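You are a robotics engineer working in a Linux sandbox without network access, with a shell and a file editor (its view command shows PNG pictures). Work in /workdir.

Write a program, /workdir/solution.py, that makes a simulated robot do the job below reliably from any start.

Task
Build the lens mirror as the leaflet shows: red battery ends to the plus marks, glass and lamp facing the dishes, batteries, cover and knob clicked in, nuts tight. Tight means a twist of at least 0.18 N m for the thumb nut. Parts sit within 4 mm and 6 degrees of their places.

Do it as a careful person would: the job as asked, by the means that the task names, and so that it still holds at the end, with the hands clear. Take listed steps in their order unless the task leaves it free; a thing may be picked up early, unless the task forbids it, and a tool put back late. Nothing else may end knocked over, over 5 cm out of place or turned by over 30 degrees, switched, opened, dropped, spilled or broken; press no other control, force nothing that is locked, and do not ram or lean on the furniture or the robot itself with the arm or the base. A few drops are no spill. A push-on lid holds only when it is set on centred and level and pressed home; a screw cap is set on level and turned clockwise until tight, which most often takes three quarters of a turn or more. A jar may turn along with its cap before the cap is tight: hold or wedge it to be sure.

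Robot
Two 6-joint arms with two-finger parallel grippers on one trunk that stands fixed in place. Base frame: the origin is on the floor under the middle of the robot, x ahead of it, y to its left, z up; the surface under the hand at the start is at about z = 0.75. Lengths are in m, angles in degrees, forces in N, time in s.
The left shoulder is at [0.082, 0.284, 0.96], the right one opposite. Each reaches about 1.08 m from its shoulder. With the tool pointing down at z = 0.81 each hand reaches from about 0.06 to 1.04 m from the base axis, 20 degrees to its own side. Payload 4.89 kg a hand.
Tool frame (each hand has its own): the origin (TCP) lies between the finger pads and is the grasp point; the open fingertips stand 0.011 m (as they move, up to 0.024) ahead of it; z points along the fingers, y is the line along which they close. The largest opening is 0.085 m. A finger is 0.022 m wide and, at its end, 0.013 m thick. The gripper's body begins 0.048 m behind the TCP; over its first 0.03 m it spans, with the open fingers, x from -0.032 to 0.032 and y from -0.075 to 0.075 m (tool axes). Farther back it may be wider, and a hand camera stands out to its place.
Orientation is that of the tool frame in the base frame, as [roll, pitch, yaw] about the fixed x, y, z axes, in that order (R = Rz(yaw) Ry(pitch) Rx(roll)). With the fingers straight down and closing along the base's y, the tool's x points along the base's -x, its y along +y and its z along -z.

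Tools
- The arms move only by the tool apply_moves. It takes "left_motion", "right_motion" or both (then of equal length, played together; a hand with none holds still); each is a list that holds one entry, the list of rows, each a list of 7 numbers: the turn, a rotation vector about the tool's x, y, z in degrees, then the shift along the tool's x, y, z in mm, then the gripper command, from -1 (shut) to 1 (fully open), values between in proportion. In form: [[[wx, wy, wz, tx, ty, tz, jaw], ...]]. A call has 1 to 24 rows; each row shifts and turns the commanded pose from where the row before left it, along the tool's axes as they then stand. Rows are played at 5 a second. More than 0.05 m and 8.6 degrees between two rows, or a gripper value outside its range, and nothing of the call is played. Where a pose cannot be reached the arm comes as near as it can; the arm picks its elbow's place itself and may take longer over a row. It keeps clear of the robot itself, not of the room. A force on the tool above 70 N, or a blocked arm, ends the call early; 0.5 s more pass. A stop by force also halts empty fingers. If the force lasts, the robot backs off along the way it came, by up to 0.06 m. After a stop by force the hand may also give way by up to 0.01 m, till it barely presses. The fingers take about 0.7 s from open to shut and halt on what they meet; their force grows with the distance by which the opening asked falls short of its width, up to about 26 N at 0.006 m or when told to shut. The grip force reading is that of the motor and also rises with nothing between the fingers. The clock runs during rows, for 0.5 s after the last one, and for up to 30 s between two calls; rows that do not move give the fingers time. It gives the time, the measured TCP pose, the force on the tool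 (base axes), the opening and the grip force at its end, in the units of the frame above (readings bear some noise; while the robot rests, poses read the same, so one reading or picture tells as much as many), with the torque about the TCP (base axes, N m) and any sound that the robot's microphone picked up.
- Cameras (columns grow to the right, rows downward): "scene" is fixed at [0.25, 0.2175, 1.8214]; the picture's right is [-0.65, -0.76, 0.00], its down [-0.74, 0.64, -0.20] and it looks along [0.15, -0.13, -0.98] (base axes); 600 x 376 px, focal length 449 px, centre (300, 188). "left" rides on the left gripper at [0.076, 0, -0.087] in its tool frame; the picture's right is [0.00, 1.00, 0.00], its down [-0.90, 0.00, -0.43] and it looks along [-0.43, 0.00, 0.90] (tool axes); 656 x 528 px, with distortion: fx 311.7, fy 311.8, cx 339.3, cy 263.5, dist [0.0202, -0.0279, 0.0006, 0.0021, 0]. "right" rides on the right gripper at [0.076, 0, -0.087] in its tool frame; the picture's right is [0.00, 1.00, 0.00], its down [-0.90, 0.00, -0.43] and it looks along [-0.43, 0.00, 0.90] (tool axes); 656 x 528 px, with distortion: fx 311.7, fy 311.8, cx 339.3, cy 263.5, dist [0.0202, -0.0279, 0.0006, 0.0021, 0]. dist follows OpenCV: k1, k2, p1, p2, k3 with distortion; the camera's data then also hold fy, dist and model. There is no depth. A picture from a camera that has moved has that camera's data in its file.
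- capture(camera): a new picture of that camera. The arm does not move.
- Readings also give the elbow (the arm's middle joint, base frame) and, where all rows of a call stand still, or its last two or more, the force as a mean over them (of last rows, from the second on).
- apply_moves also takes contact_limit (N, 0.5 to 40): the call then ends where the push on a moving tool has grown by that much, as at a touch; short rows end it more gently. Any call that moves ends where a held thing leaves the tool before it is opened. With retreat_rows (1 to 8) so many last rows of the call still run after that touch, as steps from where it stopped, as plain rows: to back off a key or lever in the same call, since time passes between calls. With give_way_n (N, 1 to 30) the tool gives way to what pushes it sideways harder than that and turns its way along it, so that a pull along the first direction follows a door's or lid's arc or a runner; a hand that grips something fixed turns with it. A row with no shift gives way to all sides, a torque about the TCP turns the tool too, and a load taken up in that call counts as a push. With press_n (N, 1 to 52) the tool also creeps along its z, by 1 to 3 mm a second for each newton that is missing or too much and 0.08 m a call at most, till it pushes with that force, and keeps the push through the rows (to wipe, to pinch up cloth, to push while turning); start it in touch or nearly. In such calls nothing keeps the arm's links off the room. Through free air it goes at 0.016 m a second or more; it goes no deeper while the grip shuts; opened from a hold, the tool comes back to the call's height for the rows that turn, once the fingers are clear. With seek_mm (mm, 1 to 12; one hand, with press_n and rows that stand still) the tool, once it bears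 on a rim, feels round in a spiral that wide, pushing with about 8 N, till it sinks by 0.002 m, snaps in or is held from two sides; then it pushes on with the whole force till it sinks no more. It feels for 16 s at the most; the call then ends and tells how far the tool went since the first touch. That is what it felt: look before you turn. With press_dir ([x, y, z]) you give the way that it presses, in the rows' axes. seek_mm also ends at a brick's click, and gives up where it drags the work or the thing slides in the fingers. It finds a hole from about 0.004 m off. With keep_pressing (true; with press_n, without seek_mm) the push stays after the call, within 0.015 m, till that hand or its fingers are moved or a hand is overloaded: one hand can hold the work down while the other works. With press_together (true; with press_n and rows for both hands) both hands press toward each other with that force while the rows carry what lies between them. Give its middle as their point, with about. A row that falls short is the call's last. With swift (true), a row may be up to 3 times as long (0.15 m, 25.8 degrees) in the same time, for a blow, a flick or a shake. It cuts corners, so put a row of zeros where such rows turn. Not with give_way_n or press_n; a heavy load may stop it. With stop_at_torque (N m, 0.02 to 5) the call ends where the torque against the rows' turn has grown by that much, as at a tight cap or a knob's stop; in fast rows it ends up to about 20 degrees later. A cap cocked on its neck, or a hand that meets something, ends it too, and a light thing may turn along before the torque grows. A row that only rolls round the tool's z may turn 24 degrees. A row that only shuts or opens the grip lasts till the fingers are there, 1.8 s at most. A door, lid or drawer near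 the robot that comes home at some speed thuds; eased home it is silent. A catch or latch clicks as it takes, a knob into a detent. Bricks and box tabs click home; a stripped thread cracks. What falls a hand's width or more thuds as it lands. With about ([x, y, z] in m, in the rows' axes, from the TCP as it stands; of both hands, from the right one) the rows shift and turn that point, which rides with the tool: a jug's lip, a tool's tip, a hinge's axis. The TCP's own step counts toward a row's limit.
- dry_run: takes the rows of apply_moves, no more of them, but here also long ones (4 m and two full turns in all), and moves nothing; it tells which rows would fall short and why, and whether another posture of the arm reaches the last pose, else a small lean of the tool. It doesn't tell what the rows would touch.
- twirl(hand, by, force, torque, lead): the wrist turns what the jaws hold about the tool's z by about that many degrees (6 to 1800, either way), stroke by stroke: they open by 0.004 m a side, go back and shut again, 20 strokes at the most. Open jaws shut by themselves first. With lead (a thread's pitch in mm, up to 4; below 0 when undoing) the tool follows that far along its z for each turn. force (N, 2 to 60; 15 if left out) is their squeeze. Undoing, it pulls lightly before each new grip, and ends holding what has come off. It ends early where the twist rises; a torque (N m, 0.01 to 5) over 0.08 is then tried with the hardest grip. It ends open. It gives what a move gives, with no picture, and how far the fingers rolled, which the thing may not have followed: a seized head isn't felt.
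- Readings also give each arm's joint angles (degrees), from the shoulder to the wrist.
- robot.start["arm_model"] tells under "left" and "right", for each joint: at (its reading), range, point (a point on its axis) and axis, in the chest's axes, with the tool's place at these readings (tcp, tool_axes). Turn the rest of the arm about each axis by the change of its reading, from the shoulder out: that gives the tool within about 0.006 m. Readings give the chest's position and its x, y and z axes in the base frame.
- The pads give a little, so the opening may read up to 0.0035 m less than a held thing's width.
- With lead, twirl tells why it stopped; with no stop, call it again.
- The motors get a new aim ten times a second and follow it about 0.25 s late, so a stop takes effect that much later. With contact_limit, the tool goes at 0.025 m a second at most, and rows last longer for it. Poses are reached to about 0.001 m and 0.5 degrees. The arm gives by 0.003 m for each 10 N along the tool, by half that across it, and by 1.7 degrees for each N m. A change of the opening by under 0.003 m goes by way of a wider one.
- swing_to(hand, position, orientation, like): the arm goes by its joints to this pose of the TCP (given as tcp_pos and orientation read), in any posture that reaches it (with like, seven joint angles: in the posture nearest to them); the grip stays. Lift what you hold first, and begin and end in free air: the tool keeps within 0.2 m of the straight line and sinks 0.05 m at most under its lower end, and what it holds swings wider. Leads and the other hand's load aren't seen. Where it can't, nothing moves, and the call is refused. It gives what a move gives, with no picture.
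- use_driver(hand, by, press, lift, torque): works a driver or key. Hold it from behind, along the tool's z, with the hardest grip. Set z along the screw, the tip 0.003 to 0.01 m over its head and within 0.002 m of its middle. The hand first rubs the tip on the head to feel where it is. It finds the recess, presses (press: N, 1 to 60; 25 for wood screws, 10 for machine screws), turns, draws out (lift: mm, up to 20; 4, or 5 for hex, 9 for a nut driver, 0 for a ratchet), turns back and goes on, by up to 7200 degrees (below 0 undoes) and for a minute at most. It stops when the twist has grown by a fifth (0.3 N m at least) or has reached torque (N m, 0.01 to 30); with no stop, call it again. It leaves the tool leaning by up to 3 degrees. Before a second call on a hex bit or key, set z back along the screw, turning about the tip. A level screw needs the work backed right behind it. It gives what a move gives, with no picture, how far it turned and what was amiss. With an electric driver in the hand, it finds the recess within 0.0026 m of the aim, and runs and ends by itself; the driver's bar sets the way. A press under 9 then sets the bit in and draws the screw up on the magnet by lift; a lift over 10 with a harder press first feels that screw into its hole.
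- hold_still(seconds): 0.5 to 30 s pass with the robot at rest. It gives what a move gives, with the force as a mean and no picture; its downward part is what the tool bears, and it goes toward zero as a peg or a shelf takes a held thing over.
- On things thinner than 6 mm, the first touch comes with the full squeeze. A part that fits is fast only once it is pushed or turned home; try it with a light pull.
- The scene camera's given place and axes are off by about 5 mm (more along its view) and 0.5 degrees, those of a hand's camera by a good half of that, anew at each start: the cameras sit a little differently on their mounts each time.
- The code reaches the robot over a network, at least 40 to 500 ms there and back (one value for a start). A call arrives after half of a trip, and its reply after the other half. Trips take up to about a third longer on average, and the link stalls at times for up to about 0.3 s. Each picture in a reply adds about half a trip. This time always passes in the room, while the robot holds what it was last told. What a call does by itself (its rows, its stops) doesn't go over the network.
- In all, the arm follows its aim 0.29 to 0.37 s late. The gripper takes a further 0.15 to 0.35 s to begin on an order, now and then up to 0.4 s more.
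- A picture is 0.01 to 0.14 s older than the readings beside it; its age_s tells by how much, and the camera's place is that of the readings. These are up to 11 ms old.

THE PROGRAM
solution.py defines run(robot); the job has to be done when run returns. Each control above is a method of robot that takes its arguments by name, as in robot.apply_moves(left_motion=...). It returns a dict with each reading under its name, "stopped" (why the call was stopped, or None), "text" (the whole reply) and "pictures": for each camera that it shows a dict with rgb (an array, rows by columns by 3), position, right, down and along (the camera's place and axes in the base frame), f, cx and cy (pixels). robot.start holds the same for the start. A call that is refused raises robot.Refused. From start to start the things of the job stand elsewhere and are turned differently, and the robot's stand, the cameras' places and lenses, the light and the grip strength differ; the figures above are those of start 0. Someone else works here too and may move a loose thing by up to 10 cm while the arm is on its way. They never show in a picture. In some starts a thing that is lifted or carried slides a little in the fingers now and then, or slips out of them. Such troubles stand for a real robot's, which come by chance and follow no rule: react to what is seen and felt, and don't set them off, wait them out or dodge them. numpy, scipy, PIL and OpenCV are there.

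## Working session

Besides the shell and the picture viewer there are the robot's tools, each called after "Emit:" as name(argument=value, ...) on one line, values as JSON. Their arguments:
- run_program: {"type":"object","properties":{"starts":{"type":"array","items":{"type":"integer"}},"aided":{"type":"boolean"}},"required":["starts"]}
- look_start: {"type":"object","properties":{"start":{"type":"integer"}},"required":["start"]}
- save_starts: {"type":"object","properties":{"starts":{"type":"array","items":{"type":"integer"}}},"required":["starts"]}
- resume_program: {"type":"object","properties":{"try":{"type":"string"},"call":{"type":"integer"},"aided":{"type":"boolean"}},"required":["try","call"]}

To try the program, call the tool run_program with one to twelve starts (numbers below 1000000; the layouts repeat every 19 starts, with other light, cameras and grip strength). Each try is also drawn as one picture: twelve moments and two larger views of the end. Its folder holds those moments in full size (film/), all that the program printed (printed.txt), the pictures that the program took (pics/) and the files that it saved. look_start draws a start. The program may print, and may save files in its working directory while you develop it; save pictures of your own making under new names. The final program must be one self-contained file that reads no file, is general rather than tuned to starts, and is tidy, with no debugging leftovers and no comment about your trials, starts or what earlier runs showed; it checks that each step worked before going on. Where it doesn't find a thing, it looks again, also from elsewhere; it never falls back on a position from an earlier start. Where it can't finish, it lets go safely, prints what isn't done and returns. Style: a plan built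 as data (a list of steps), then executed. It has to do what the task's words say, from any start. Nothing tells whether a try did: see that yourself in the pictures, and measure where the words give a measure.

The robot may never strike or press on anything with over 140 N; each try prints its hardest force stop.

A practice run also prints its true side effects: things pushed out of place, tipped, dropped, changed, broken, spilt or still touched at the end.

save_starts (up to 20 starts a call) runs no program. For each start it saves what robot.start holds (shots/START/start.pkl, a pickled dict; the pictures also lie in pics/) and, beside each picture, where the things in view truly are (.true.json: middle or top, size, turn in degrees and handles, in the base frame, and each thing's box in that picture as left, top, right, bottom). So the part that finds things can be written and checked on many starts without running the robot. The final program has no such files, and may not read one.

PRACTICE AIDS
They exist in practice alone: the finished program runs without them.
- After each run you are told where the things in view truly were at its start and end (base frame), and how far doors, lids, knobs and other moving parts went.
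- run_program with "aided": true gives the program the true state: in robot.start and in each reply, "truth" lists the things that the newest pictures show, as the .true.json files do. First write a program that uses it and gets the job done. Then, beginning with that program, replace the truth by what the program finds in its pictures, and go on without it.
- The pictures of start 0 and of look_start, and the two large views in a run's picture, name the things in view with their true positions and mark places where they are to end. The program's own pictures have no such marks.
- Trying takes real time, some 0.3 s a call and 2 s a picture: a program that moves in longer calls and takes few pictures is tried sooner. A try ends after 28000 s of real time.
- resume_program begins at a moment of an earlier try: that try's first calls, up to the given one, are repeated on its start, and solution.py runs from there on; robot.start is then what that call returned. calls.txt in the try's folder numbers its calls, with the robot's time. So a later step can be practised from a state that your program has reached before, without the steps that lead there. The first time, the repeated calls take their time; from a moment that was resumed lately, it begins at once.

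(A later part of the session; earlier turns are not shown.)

```bash
cd /workdir; ls; wc -l src/*.py dev/*.py; cat src/a_geometry.py src/b1_parts.py src/b2_hand.py
```

```text
backup
dev
pics
runs
shots
solution.py
src
start0
tmp
   183 src/a_geometry.py
   118 src/b1_parts.py
    47 src/b2_hand.py
   227 src/c_vision.py
   180 src/d_search.py
   164 src/e_arm.py
   179 src/f_bench.py
   472 src/g_build.py
     5 dev/build.py
    50 dev/calib0.py
     5 dev/ed.py
    14 dev/exp1.py
    33 dev/exp2.py
    40 dev/exp3.py
    54 dev/exp4.py
    43 dev/exp5.py
    21 dev/exp6.py
    18 dev/exp7.py
    52 dev/explib.py
    75 dev/explib2.py
    60 dev/fake.py
  1570 dev/lib.py
    26 dev/meas1.py
    15 dev/mont.py
    15 dev/sets.py
    15 dev/sheet.py
    19 dev/state.py
    12 dev/t_arms.py
    11 dev/t_cal.py
    15 dev/t_cal2.py
    30 dev/t_cal3.py
    16 dev/t_cal4.py
    20 dev/t_dims.py
    57 dev/t_dims2.py
    12 dev/t_dims3.py
    10 dev/t_dis.py
    10 dev/t_drift.py
    18 dev/t_find.py
    12 dev/t_hand.py
     9 dev/t_park.py
     5 dev/t_seat.py
    14 dev/t_why.py
    25 dev/t_why2.py
    16 dev/t_x.py
    16 dev/tight.py
    75 dev/trace.py
    25 dev/util.py
    42 dev/vis0.py
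  4150 total
"""Builds the lens mirror of the leaflet with a two-armed robot.

The hand cameras are calibrated on the mirror's foot, every part is found by fitting its model to the edges in
several pictures, and the steps of PLAN are then carried out and checked one after the other.
"""
import dataclasses
import functools
import heapq
import itertools
from dataclasses import dataclass, field
from typing import Callable

import cv2
import numpy as np
from scipy import ndimage
from scipy.optimize import least_squares
from scipy.spatial.transform import Rotation

MM = 0.001
UP = np.array([0.0, 0.0, 1.0])


# ---------------------------------------------------------------------------------------------------------------
# Poses (4 x 4 matrices) and convex solids
# ---------------------------------------------------------------------------------------------------------------

def shift(x=0.0, y=0.0, z=0.0):
    pose = np.eye(4)
    pose[:3, 3] = x, y, z
    return pose


def turned(vector):
    """The turn by a rotation vector, in radians."""
    pose = np.eye(4)
    pose[:3, :3] = cv2.Rodrigues(np.asarray(vector, float))[0]
    return pose


def turn(axis, degrees):
    return turned(np.radians(degrees) * np.eye(3)['xyz'.index(axis)])


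def turn_vector(pose):
    return Rotation.from_matrix(pose[:3, :3]).as_rotvec()


def at(position, pose):
    """The orientation of a pose, put at another position."""
    pose = pose.copy()
    pose[:3, 3] = position
    return pose


def with_axes(position, axes):
    """The pose at a position whose x, y and z axes are, as nearly as can be, the given ones."""
    return at(position, turned(Rotation.from_matrix(np.transpose(axes)).as_rotvec()))


def inverse(pose):
    return at(-pose[:3, :3].T @ pose[:3, 3], at(0.0, pose).T)


def carry(pose, points):
    return points @ pose[:3, :3].T + pose[:3, 3]


def unit(vectors):
    return vectors / (np.linalg.norm(vectors, axis=-1, keepdims=True) + 1e-12)


def angle_between(a, b):
    return float(np.degrees(np.arccos(np.clip(unit(a) @ unit(b), -1.0, 1.0))))


def distance(a, b):
    return float(np.linalg.norm(a[:3, 3] - b[:3, 3]))


def heading(pose):
    """The direction of a pose's x axis seen from above, in degrees."""
    return float(np.degrees(np.arctan2(pose[1, 0] - pose[0, 1], pose[0, 0] + pose[1, 1])))


def apart(a, b):
    """The angle between two poses, in degrees."""
    return float(np.degrees(np.linalg.norm(turn_vector(inverse(a) @ b))))


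def raised(pose, height):
    return shift(z=height) @ pose


def sweep(start, goal, shares, spin=None):
    """Poses on the straight way from start to goal, turning by `spin` degrees about the vertical on the way."""
    spin = heading(goal @ inverse(start)) if spin is None else spin
    rest = turn_vector(inverse(start) @ turn('z', -spin) @ goal)
    return [at(start[:3, 3] + share * (goal - start)[:3, 3], turn('z', share * spin) @ start @ turned(share * rest))
            for share in shares]


def circle(radius, x=0.0, y=0.0, sides=40):
    angles = np.linspace(0.0, 2 * np.pi, sides, endpoint=False)
    return np.c_[x + radius * np.cos(angles), y + radius * np.sin(angles)]


def rectangle(x0, x1, y0, y1, radius=0.0):
    corners = np.array([(x1 - radius, y1 - radius), (x0 + radius, y1 - radius),
                        (x0 + radius, y0 + radius), (x1 - radius, y0 + radius)], float)
    if not radius:
        return corners
    arcs = np.radians(90 * np.arange(4)[:, None] + np.linspace(0, 90, 4))
    return (corners[:, None] + radius * np.stack([np.cos(arcs), np.sin(arcs)], -1)).reshape(-1, 2)


def loop(outline, z, frame=np.eye(4)):
    """An outline in mm at the height z of a frame, as points in m."""
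    return carry(frame, np.c_[outline, np.full(len(outline), z)] * MM)


class Solid:
    """A convex body: its corners, and its faces as rows of outward normal and offset."""

    def __init__(self, corners, faces):
        self.corners, self.faces = corners, faces
        self.low, self.high = corners.min(0), corners.max(0)

    def moved(self, pose):
        normals = self.faces[:, :3] @ pose[:3, :3].T
        return Solid(carry(pose, self.corners), np.c_[normals, self.faces[:, 3] + normals @ pose[:3, 3]])

    def clearance(self, points):
        """How far the points are outside, at least."""
        return (points @ self.faces[:, :3].T - self.faces[:, 3]).max(-1)

    def hides(self, eye, points, margin=0.0):
        """Which of the points the body, grown by a margin, hides from the eye."""
        outside = self.faces[:, :3] @ eye - self.faces[:, 3] - margin
        rate = (points - eye) @ self.faces[:, :3].T
        crossing = -outside / np.where(np.abs(rate) < 1e-12, 1e-12, rate)
        enter = np.where(rate < 0, crossing, 0.0).max(1)
        leave = np.where(rate >= 0, crossing, 1.0).min(1)
        return enter < np.minimum(leave, 1.0)

    def skin(self, spacing):
        """Points on the surface, about that far apart."""
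        low, high = np.split(self.corners, 2)
        rim = np.r_[0, np.cumsum(np.linalg.norm(np.roll(low, -1, 0) - low, axis=1))]
        stops = np.linspace(0, rim[-1], int(np.ceil(rim[-1] / spacing)), endpoint=False)
        ring = np.stack([np.interp(stops, rim, np.r_[column, column[0]]) for column in low.T], 1)
        ring = np.r_[ring, low] if len(low) == 4 else ring
        rise, middle = high[0] - low[0], low.mean(0)
        walls = [ring + share * rise for share in np.linspace(0, 1, int(np.ceil(np.linalg.norm(rise) / spacing)) + 1)]
        shares = np.arange(0, 1, spacing / np.linalg.norm(ring - middle, axis=1).max())[1:]
        lid = np.vstack([middle] + [middle + share * (ring[::2] - middle) for share in shares])
        return np.vstack(walls + [lid, lid + rise])


def prism(outline, z0, z1, frame=np.eye(4)):
    """A convex outline in mm, drawn out from z0 to z1 along the z axis of a frame."""
    sides = np.roll(outline, -1, 0) - outline
    normals = unit(np.c_[sides[:, 1], -sides[:, 0]])
    walls = np.c_[normals, np.zeros(len(outline)), (normals * outline).sum(1) * MM]
    faces = np.r_[walls, [[0, 0, 1, z1 * MM], [0, 0, -1, -z0 * MM]]]
    return Solid(np.r_[loop(outline, z0), loop(outline, z1)], faces).moved(frame)


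def box(x0, x1, y0, y1, z0, z1, frame=np.eye(4)):
    return prism(rectangle(x0, x1, *sorted((y0, y1))), z0, z1, frame)


def clearances(points, radii, solids, limit):
    """How far a set of balls keeps from each solid that it comes nearer to than a limit."""
    lows, highs = points - (radii[:, None] + limit), points + (radii[:, None] + limit)
    low, high = lows.min(0), highs.max(0)
    found = []
    for solid in solids:
        if (solid.low < high).all() and (solid.high > low).all():
            near = ((highs > solid.low) & (lows < solid.high)).all(1)
            found.append((solid.clearance(points[near]) - radii[near]).min(initial=limit))
    return np.array([gap for gap in found if gap < limit])


# ---------------------------------------------------------------------------------------------------------------
# The kit. Sizes are in mm; each part's frame lies as the foot's does once the part is built in: x points from
# the dishes to the batteries, z up, and the foot's origin is the middle of its top.
# ---------------------------------------------------------------------------------------------------------------

ALONG_X = turn('y', 90)
ALONG_Y = turn('x', -90)
HALF_TURN = turn('z', 180)
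SPINS = tuple(turn('z', angle) for angle in range(0, 360, 15))
BOARD_TOP, TABLE_TOP = -27.5 * MM, -33.5 * MM


@dataclass
class Grip:
    """A way to hold a part from above, closing along its y (or its x), with the fingertips at the height `tips`."""
    width: float
    tips: float
    along_x: bool = False
    middle: float = 0.0
    slides: tuple = (0,)
    leans: tuple = (0, 12, -12, 24, -24, 36, -36, 48, -48)
    builds: bool = True


@dataclass(eq=False)
class Kind:
    """A kind of part, as the cameras and the fingers meet it.

    body: its solids, each with the tone (see View.tone) in which it stands out, or None if it does not.
    marks: closed lines on it, each with the tone that is stronger inside of it.
    grips: the ways to hold it. Those that do not build only serve to lay it somewhere else.
    twins: the turns about z that leave it the same.
    rolls: whether it is round about x.
    tell: a point and the tone that it has, which tell the part from itself turned round.
    racks: the places in which it stands on the board, if it does not lie about.
    """
    name: str
    body: list
    marks: list = field(default_factory=list)
    grips: list = field(default_factory=list)
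    twins: tuple = (np.eye(4),)
    rolls: bool = False
    tell: tuple = ()
    racks: tuple = ()

    def solids(self, pose):
        return [solid.moved(pose) for solid, _ in self.body]

    def corners(self, pose=np.eye(4)):
        return carry(pose, np.vstack([solid.corners for solid, _ in self.body]))

    def skin(self):
        return np.vstack([solid.skin(6 * MM) for solid, _ in self.body])

    def upright(self, pose):
        """The same pose, with the z axis of a part that rolls turned as far up as it goes."""
        return pose @ turn('x', np.degrees(np.arctan2(-pose[2, 1], pose[2, 2]))) if self.rolls else pose


def place(x, y, z, yaw=0):
    return shift(x * MM, y * MM, z * MM) @ turn('z', yaw)


def dish(colour):
    return Kind(f'{colour} dish', [(prism(circle(18.7), -7.6, 7.4), colour)], [(loop(circle(16.6), 7.4), 'dark')],
                [Grip(38, -0.5)], SPINS)


FOOT = Kind('foot', [(prism(rectangle(-69, 69, -92, 92, 14), -27.5, 0), None)],
            [(loop(circle(23.4, -42, 48), 0), 'blue'), (loop(circle(23.4, -42, -48), 0), 'teal'),
             (loop(rectangle(-14.3, 6.3, 62.7, 81.3), 0), 'dark'),
             (loop(rectangle(-14.3, 6.3, -81.3, -62.7), 0), 'dark'),
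             (loop(rectangle(7.9, 62, -37.1, 37.1), 0), 'dark')])
BATTERY = Kind('battery', [(prism(circle(6.8, sides=32), -24, 24, ALONG_X), 'warm')],
               [(loop(circle(6.85, sides=32), 11.7, ALONG_X), 'any')],
               [Grip(14, -3.5, slides=(0, 6, -6, 12, -12, 18, -18)),
                Grip(50, -3.5, along_x=True, slides=(0, 6, -6), builds=False)],
               rolls=True, tell=((18, 0, 0), 'red'))
COVER = Kind('cover', [(box(-30, 30, -40, 40, 2.3, 4), 'grey'), (box(-15, 15, -5.5, 5.5, 4, 15.2), None),
                       (box(-26, 26, -36, 36, 0, 2.3), None)],
             [(loop(rectangle(-14.7, 14.7, -5.3, 5.3), 15.2), 'light')],
             [Grip(12, 6.5), Grip(30, 6.5, along_x=True)], (np.eye(4), HALF_TURN))
KNOB = Kind('knob', [(prism(circle(10.9), -7.2, 6.4), 'warm')], [], [Grip(22, -3.5)], SPINS)
BLUE_DISH, GREEN_DISH = dish('blue'), dish('green')
POST = Kind('post', [(prism(rectangle(-10, 10, -9, 9, 1.8), 0, 161.5), 'teal'),
                     (prism(circle(3, 0, 4, 12), 161.5, 187), None)],
            [(loop(rectangle(-4.5, 4.5, -161.5, -85), -9, ALONG_Y), 'dark')],
            [Grip(20, 131, along_x=True, leans=(0, 12, -12))],
            racks=(place(95, 185, -23.5), place(95, 255, -23.5)))
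MIRROR = Kind('mirror', [(prism(circle(59.4, sides=72), -5.8, 5.8, ALONG_X), 'any'),
                         (box(-4, 4, 59.4, 70, -10.4, 10.4), 'dark'), (box(-4, 4, -70, -59.4, -10.4, 10.4), 'dark')],
              [(loop(circle(54, sides=72), -5.8, ALONG_X), 'any')],
              [Grip(12, 27, along_x=True, leans=(0, 12, -12))], racks=(place(95, -212, 35.7),))
BAR = Kind('lamp bar', [(prism(rectangle(-13, 13, -88, 88, 6), -6.8, 6.7), 'teal'),
                        (box(-16.8, -13, -57.2, 57.2, -5, 4.4), 'light')],
           [(loop(circle(4.3, 0, y), 6.7), 'dark') for y in (-76, 76)],
           [Grip(30, -3, along_x=True, middle=-2, slides=(0, 15, -15, 30, -30)),
            Grip(30, -3, along_x=True, middle=-2, slides=(45, -45), builds=False)],
           tell=((-15, 0, 2), 'warm'))
NUT = Kind('nut', [(prism(circle(12.8), -3, 6.4), 'dark'), (prism(circle(8, sides=16), -7, -3), None)],
           [(loop(circle(3.2), 6.4), 'dark')], [Grip(25.5, -3.5)], SPINS)

BOARD = box(-118, 138, -308, 308, -33.5, -27.5)
TABLE = box(-1000, 1000, -1500, 1500, -100, -33.5)
LEAFLET_AT_NEAREST = box(0, 20, -400, 400, 0, 310, place(200, 0, -33.5) @ turn('y', 26))
KNOB_SHAFT = prism(circle(3, -42, 0, 12), 0, 10)
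BOARD_FITTINGS = [box(79, 111, 169, 271, -27.5, -1), box(83, 107, -255, -169, -27.5, -5)] + [
    box(x - 3, x + 3, y - 11, y + 11, -27.5, -17) for x in (-83, -48) for y in (190, 232, 274)]


def ground(points):
    """The height of the foot, the board or the table under the points."""
    over = [((points[..., :2] > solid.low[:2]) & (points[..., :2] < solid.high[:2])).all(-1)
            for solid in (FOOT.body[0][0], BOARD)]
    return np.select(over, [0.0, BOARD_TOP], TABLE_TOP)


# ---------------------------------------------------------------------------------------------------------------
# The hand's shape, in the tool frame
# ---------------------------------------------------------------------------------------------------------------

WIDEST = 85 * MM
POINTING_DOWN = turn('y', 180)
LINK_RADIUS = 65 * MM
BODY = [box(-24, 24, -30, 30, -70, -48), prism(circle(38, sides=16), -200, -70),
        box(-53, -28, -19, 19, -119, -82), box(36, 97, -17, 17, -125, -83)]


def tip_reach(gap):
    """How far the fingertips stand ahead of the TCP: they swing forward as they close."""
    return np.sqrt(0.0571 ** 2 - (gap / 2 - 0.0049) ** 2) - 0.033


def finger_solids(gap):
    """Both fingers (pad, knuckle, inner and outer link), and the palm."""
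    half, tip = gap / 2 / MM, tip_reach(gap) / MM
    solids = []
    for side in (1, -1):
        solids += [box(-11, 11, side * half, side * (half + 13), tip - 38, tip),
                   box(-20, 20, side * (half + 1), side * (half + 32), tip - 60, tip - 36),
                   box(-20, 20, side * 8, side * 60, -95, tip - 60),
                   box(-20, 20, side * 58, side * 75, -93, -33)]
    return solids + [box(-32, 32, -42, 42, -110, -66)]


@functools.cache
def hand_balls(gap):
    """Points on the hand, and the room that each needs: little at the fingertips, more further up."""
    solids = finger_solids(gap)[:-1] + BODY
    points = np.vstack([solid.skin(5 * MM if solid.high[2] > -0.02 else 9 * MM) for solid in solids])
    return points, np.interp(tip_reach(gap) - points[:, 2], [0.015, 0.06, 0.1], [0.0, 3 * MM, 6 * MM])


def holds(kind):
    """All the ways to hold a kind of part: (the grip, the tool's pose in the part's frame, how awkward it is)."""
    spins = SPINS if kind.twins is SPINS else (np.eye(4), HALF_TURN)
    for rank, grip in enumerate(kind.grips):
        for lean, slide, spin, lift in itertools.product(grip.leans, grip.slides, spins, (0, 1.5)):
            tips = grip.tips + lift + 11 * abs(np.sin(np.radians(lean)))
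            tool = (place(grip.middle, 0, 0, 90 * grip.along_x) @ spin @ place(slide, 0, tips)
                    @ turn('y', lean) @ POINTING_DOWN @ shift(z=-tip_reach(grip.width * MM)))
            yield grip, tool, 0.4 * rank + (lean / 24) ** 2 + 0.025 * abs(lean) + 0.02 * abs(slide) + lift
```

```bash
cd /workdir; cat src/e_arm.py src/f_bench.py
```

```text
# ---------------------------------------------------------------------------------------------------------------
# The arms
# ---------------------------------------------------------------------------------------------------------------

MOST_ROWS = 24


class Trouble(Exception):
    """Something did not go as it should; the step has to be begun anew."""


def eased(start, goal, spin=None):
    """The rows' poses for a straight move through free air that eases in and out."""
    spin = heading(goal @ inverse(start)) if spin is None else spin
    length = max(distance(start, goal) / (45 * MM), (abs(spin) + apart(turn('z', spin) @ start, goal)) / 8)
    count = int(np.ceil(length - 0.002)) + (2 if length > 0.25 else 0)
    paces = np.minimum(np.minimum(np.arange(count) + 1, count - np.arange(count)), 3)
    return sweep(start, goal, np.cumsum(paces) / paces.sum(), spin)


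class Links:
    """An arm's chain of joints, from the robot's own model of it. Poses are in the base frame."""

    def __init__(self, start, side):
        model = start['arm_model'][side]
        self.live = np.ptp(model['range'], axis=1) > 0
        self.rest, self.limits, self.points, self.axes = (np.array(model[key], float)[self.live]
                                                          for key in ('at', 'range', 'point', 'axis'))
        self.limits += (5, -5)
        self.chest = with_axes(start['chest position'], start['chest axes'])
        self.tool = with_axes(model['tcp'], model['tool_axes'])

    def chain(self, joints):
        """The tool's pose, and each joint's point and axis."""
        pose, points, axes = self.chest, [], []
        for point, axis, angle in zip(self.points, self.axes, np.radians(joints - self.rest)):
            points.append(carry(pose, point))
            axes.append(pose[:3, :3] @ axis)
            spin = turned(axis * angle)
            pose = pose @ at(point - spin[:3, :3] @ point, spin)
        return pose @ self.tool, np.array(points), np.array(axes)

    def solve(self, goal, joints, wraps=True):
        """The joint angles for a pose, near the given ones; None where it is out of reach.

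        wraps: whether the last joint may get there the other way round.
        """
        for _ in range(16):
            tool, points, axes = self.chain(joints)
            error = np.r_[(goal - tool)[:3, 3], turn_vector(goal @ inverse(tool))]
            if np.abs(error).max() < 2 * MM:
                if wraps:
                    joints = np.r_[joints[:-1], (joints[-1] + 180) % 360 - 180]
                return joints if ((joints > self.limits[:, 0]) & (joints < self.limits[:, 1])).all() else None
            slopes = np.c_[np.cross(axes, tool[:3, 3] - points), axes]
            step = np.degrees(np.linalg.solve(slopes @ slopes.T + 1e-4 * np.eye(6), slopes @ error))
            joints = joints + step / max(1.0, np.abs(step[:-1]).max() / 25)
        return None

    def forearm(self, joints):
        """Points along the forearm and the wrist."""
        tool, points, _ = self.chain(joints)
        line = np.vstack([points[2:5], carry(tool, np.array([0, 0, -0.24]))])
        return np.vstack([np.linspace(a, b, 5) for a, b in zip(line, line[1:])])


class Arm:
    """An arm with its hand and camera. Its poses are in the foot's frame, as far as that is known."""

    def __init__(self, robot, side):
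        self.robot, self.side = robot, side
        self.outward = 1 if side == 'left' else -1
        self.links = Links(robot.start, side)
        self.frame, self.camera_error = np.eye(4), np.eye(4)
        self.sounds = ''
        self.read(robot.start)
        self.opening = WIDEST
        self.mount = inverse(self.pose) @ camera_pose(robot.start['pictures'][side])

    @property
    def pose(self):
        return self.frame @ self.reading

    @property
    def home(self):
        """Where the hand waits, out of the other one's way."""
        return self.frame @ shift(0.42, 0.56 * self.outward, 1.1) @ POINTING_DOWN

    def read(self, reply):
        angles = Rotation.from_euler('xyz', reply[f'{self.side}_orientation'], degrees=True)
        self.reading = at(reply[f'{self.side}_tcp_pos'], turned(angles.as_rotvec()))
        self.joints = np.array(reply[f'{self.side}_joint angles'], float)[self.links.live]
        self.gap = reply[f'{self.side}_finger_gap']
        self.sounds += ''.join(line for line in reply['text'].splitlines() if line.startswith('heard'))
        return reply

    def joints_for(self, pose, joints=None):
        """The joint angles for a pose: on the way from the given ones, or else by any way."""
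        return self.links.solve(inverse(self.frame) @ pose, self.joints if joints is None else joints, joints is None)

    def capture(self):
        picture = self.robot.capture(camera=self.side)['pictures'][self.side]
        return View(picture, self.mount, self.gap).place(self.frame, self.camera_error)

    def motion(self, start, poses):
        """The argument that takes the tool from a start through some poses, a row for each."""
        jaw = float(np.clip(2 * self.opening / WIDEST - 1, -1, 1))
        changes = [inverse(a) @ b for a, b in zip([start] + poses, poses)]
        rows = [[*np.degrees(turn_vector(change)).tolist(), *(change[:3, 3] / MM).tolist(), jaw] for change in changes]
        return {f'{self.side}_motion': [rows]}

    def can_follow(self, poses):
        """Asks the robot whether the tool could go through some poses."""
        picks = np.unique(np.linspace(0, len(poses) - 1, MOST_ROWS).round().astype(int))
        return 'fall short' not in self.robot.dry_run(**self.motion(self.pose, [poses[pick] for pick in picks]))['text']

    def play(self, poses, **options):
        """Takes the tool through some poses. Returns why it was stopped or fell short, or None."""
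        start = self.pose
        for first in range(0, len(poses), MOST_ROWS):
            batch = poses[first:first + MOST_ROWS]
            reply = self.read(self.robot.apply_moves(**self.motion(start, batch), **options))
            if 'out of reach' in reply['text']:
                raise Trouble(f'the {self.side} hand did not reach its aim')
            if reply['stopped']:
                return reply['stopped']
            start = batch[-1]
        return None

    def glide(self, poses, rest=0):
        """Goes through free air, and then rests for some rows."""
        stopped = self.play(poses + (poses[-1:] or [self.pose]) * rest)
        if stopped:
            raise Trouble(f'the {self.side} hand was stopped on its way ({stopped})')

    def go_to(self, goal, rest=0):
        self.glide(eased(self.pose, goal), rest)

    def settle(self, goal):
        """Goes to a goal close by, and corrects until it stands there well."""
        self.go_to(goal, rest=2)
        for _ in range(3):
            if distance(self.pose, goal) < 0.4 * MM and apart(self.pose, goal) < 0.3:
                break
            self.glide(sweep(self.pose, goal, [0.65]), rest=2)

    def feel(self, goal, force, pace):
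        """Goes straight towards a goal, by `pace` a row, until it touches something. Returns whether it did."""
        count = int(np.ceil(distance(self.pose, goal) / pace)) + 1
        return bool(self.play(sweep(self.pose, goal, np.arange(1, count + 1) / count), contact_limit=force))

    def lower(self, depth, force, pace):
        return self.feel(raised(self.pose, -depth), force, pace)

    def press(self, force, **options):
        """Pushes straight down with a force."""
        self.play([self.pose] * 6, press_n=force, press_dir=(-self.pose[2, :3]).tolist(), **options)

    def set_opening(self, opening):
        if opening != self.opening:
            self.opening = opening
            self.play([self.pose])


# ---------------------------------------------------------------------------------------------------------------
# What stands where, and where the hands have room
# ---------------------------------------------------------------------------------------------------------------

COMFORT = 12 * MM
APPROACH = 45 * MM


@dataclass(eq=False)
class Part:
    kind: Kind
    pose: np.ndarray
    built: bool = False

    def solids(self):
        return self.kind.solids(self.pose)

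    def middle(self):
        corners = self.kind.corners(self.pose)
        return (corners.min(0) + corners.max(0)) / 2


@dataclass
class Grasp:
    """How an arm takes a part: `hold` is the tool's pose in the part's frame, `opening` that on the way down."""
    arm: Arm
    part: Part
    grip: Grip
    hold: np.ndarray
    opening: float

    @property
    def let_go(self):
        """The opening that frees the part."""
        return (self.grip.width + 5) * MM


def cheapest_first(options):
    """Sorts pairs of (costs, option) by the sum of the costs, working these out only as far as it has to.

    An option with an infinite cost is left out.
    """
    heap = [(0.0, index, iter(costs), option) for index, (costs, option) in enumerate(options)]
    while heap:
        total, index, costs, option = heapq.heappop(heap)
        cost = next(costs, None)
        if cost is None:
            yield option
        elif np.isfinite(cost):
            heapq.heappush(heap, (total + cost, index, costs, option))


class Bench:
    """The parts and whatever else is in the way, in the foot's frame."""

    def __init__(self):
        self.parts, self.leaflets, self.failures = [], [], []

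    def loose(self, kind):
        return [part for part in self.parts if part.kind is kind and not part.built]

    def blockers(self, but=None):
        """What may hide a part from a camera, the foot aside."""
        others = [solid for part in self.parts if part is not but for solid in part.solids()]
        return BOARD_FITTINGS + self.leaflets + others

    def obstacles(self, but=None):
        """All that a hand has to keep clear of. Beside the parts stand other people's things, which it stays above."""
        sides = []
        for side in (1, -1):
            edge = max([445] + [side * part.middle()[1] / MM + 70 for part in self.parts])
            sides += [box(-250, 400, side * (edge - 25), side * 900, -40, -22), box(-250, 400, side * edge, side * 900, -40, 100)]
        return self.blockers(but) + [TABLE, BOARD, KNOB_SHAFT, *FOOT.solids(np.eye(4)), *sides]

    @staticmethod
    def gaps(arm, tool, joints, opening, obstacles, load=np.zeros((0, 3))):
        """How near the hand, its load (points in the tool frame) and the forearm come to the obstacles."""
        points, radii = hand_balls(round(opening, 3))
        forearm = carry(arm.frame, arm.links.forearm(joints))
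        return np.r_[clearances(carry(tool, np.r_[points, load]), np.r_[radii, np.zeros(len(load))], obstacles, COMFORT),
                     clearances(forearm, np.full(len(forearm), LINK_RADIUS), obstacles, COMFORT)]

    def burden(self, arm, tool, opening, obstacles):
        """How cramped or far round a pose is for an arm; infinite if it is out of reach or touches something."""
        joints = arm.joints_for(tool)
        gaps = self.gaps(arm, tool, joints, opening, obstacles) if joints is not None else np.zeros(1)
        if (gaps < 1 * MM).any():
            return np.inf
        failures = sum(side == arm.side and distance(tool, failed) < 0.06 and apart(tool, failed) < 25
                       for side, failed in self.failures)
        return (4 * (1 - gaps / COMFORT) ** 3).sum() + abs(joints[-1] - arm.joints[-1]) / 400 + 3 * failures

    def grasps(self, arms, parts, seats=()):
        """The ways to take one of some parts, the best first: such that it can be set into one of the seats, if any."""
        obstacles = {part: self.obstacles(part) for part in parts}
        known = {}

        def burden(grasp, tool, opening):
            key = grasp.arm, grasp.part, opening, (np.round(tool, 4) + 0.0).tobytes()
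            if key not in known:
                known[key] = self.burden(grasp.arm, tool, opening, obstacles[grasp.part])
            return known[key]

        def costs(grasp, awkwardness):
            yield awkwardness + max(-5 * grasp.arm.outward * grasp.part.middle()[1], 0.0)
            for height, weight in ((0.0, 1.0), (APPROACH / 2, 0.1), (APPROACH, 0.1)):
                yield weight * burden(grasp, grasp.part.pose @ raised(grasp.hold, height), grasp.opening)
            if seats:
                yield min(burden(grasp, seat @ grasp.hold, grasp.let_go) for seat in seats)

        options = [(Grasp(arm, part, grip, hold, (grip.width + spare) * MM), awkwardness + narrowness)
                   for part in parts for grip, hold, awkwardness in holds(part.kind) if grip.builds or not seats
                   for arm in arms for spare, narrowness in ((12, 0.0), (6, 1.0))]
        return cheapest_first((costs(*option), option[0]) for option in options)

    def good_seats(self, grasp, seats, release=0.0):
        """Those of some seats over which the fingers can let go of the held part, the best first."""
        obstacles = self.obstacles(grasp.part)
        return cheapest_first(([self.burden(grasp.arm, raised(seat, release) @ grasp.hold, grasp.let_go, obstacles)], seat)
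                              for seat in seats)

    def free_spots(self, part):
        """The poses in which a part can be laid aside: its empty racks, or the roomiest spots on the board."""
        kind = part.kind
        if kind.racks:
            taken = [other.pose for other in self.parts if other is not part]
            return [rack for rack in kind.racks if all(distance(rack, pose) > 15 * MM for pose in taken)]
        others = self.blockers(part) + FOOT.solids(np.eye(4))
        spots = [raised(place(x, y, 0, yaw), BOARD_TOP - kind.corners()[:, 2].min())
                 for x in range(-80, 101, 20) for y in range(-280, 281, 20) for yaw in (0, 90)]
        spots = [spot for spot in spots if (ground(kind.corners(spot)) == BOARD_TOP).all()]

        def room(spot):
            """How far the part would lie from others, and the hand over it from tall ones."""
            points = np.r_[carry(spot, kind.skin), carry(spot, np.array([[0, 0, 0.09]]))]
            gaps = clearances(points, np.r_[np.zeros(len(kind.skin)), 0.06], others, 0.04)
            return gaps.min(initial=0.04) - 0.02 * distance(spot, part.pose)

        return sorted(spots, key=room, reverse=True)[:30:3]

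    def routes(self, arm, goal, grasp=None):
        """The clear ways to a goal (up, across and down) as the poses of their rows, the lowest first."""
        start = arm.pose
        obstacles = self.obstacles(grasp and grasp.part)
        load = carry(inverse(grasp.hold), grasp.part.kind.skin) if grasp else np.zeros((0, 3))
        gap = grasp.grip.width * MM if grasp else arm.opening
        hanging = max(-carry(at(0.0, tool), np.r_[load, [[0, 0, tip_reach(gap)]]])[:, 2].min() for tool in (start, goal))
        lowest = max(start[2, 3], goal[2, 3], hanging + (12 if grasp else 35) * MM)
        spin = heading(goal @ inverse(start))
        for height, spin in itertools.product(lowest + np.arange(0, 0.32, 0.02), (spin, spin - np.copysign(360, spin))):
            first, second = (raised(tool, height - tool[2, 3]) for tool in (start, goal))
            count = int(max(distance(first, second) / (15 * MM), abs(spin) / 8)) + 2
            joints = arm.joints
            for tool in sweep(first, second, np.linspace(0, 1, count), spin):
                joints = arm.joints_for(tool, joints)
                if joints is None or (self.gaps(arm, tool, joints, gap, obstacles, load) < 9 * MM).any():
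                    break
            else:
                yield eased(start, first) + eased(first, second, spin) + eased(second, goal)

    def viewpoints(self, arm, points, others, avoid):
        """The poses from which an arm's camera sees some points past others, from a side not yet used; the best first."""
        obstacles = self.obstacles()
        middle = (points.min(0) + points.max(0)) / 2
        near = 0.17 + 0.7 * np.linalg.norm(np.ptp(points, axis=0))

        def costs(camera, awkwardness):
            yield awkwardness + 5 * sum(max(0.0, 1 - angle_between(camera[:3, 2], view.pose[:3, 2]) / 35) for view in avoid)
            yield 5 * np.any([solid.hides(camera[:3, 3], points) for solid in others], 0).mean()
            yield 5 * self.burden(arm, raised(camera @ inverse(arm.mount), -10 * MM), WIDEST, obstacles)

        options = []
        for yaw, pitch, extra in itertools.product(range(0, 360, 30), (0, 20), (0.0, 0.06, 0.12)):
            camera = turn('z', yaw) @ turn('y', pitch) @ POINTING_DOWN @ arm.mount
            camera = at(middle - (near + extra) * camera[:3, 2], camera)
            options.append((costs(camera, 8 * extra + pitch / 60), camera @ inverse(arm.mount)))
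        return cheapest_first(options)
```

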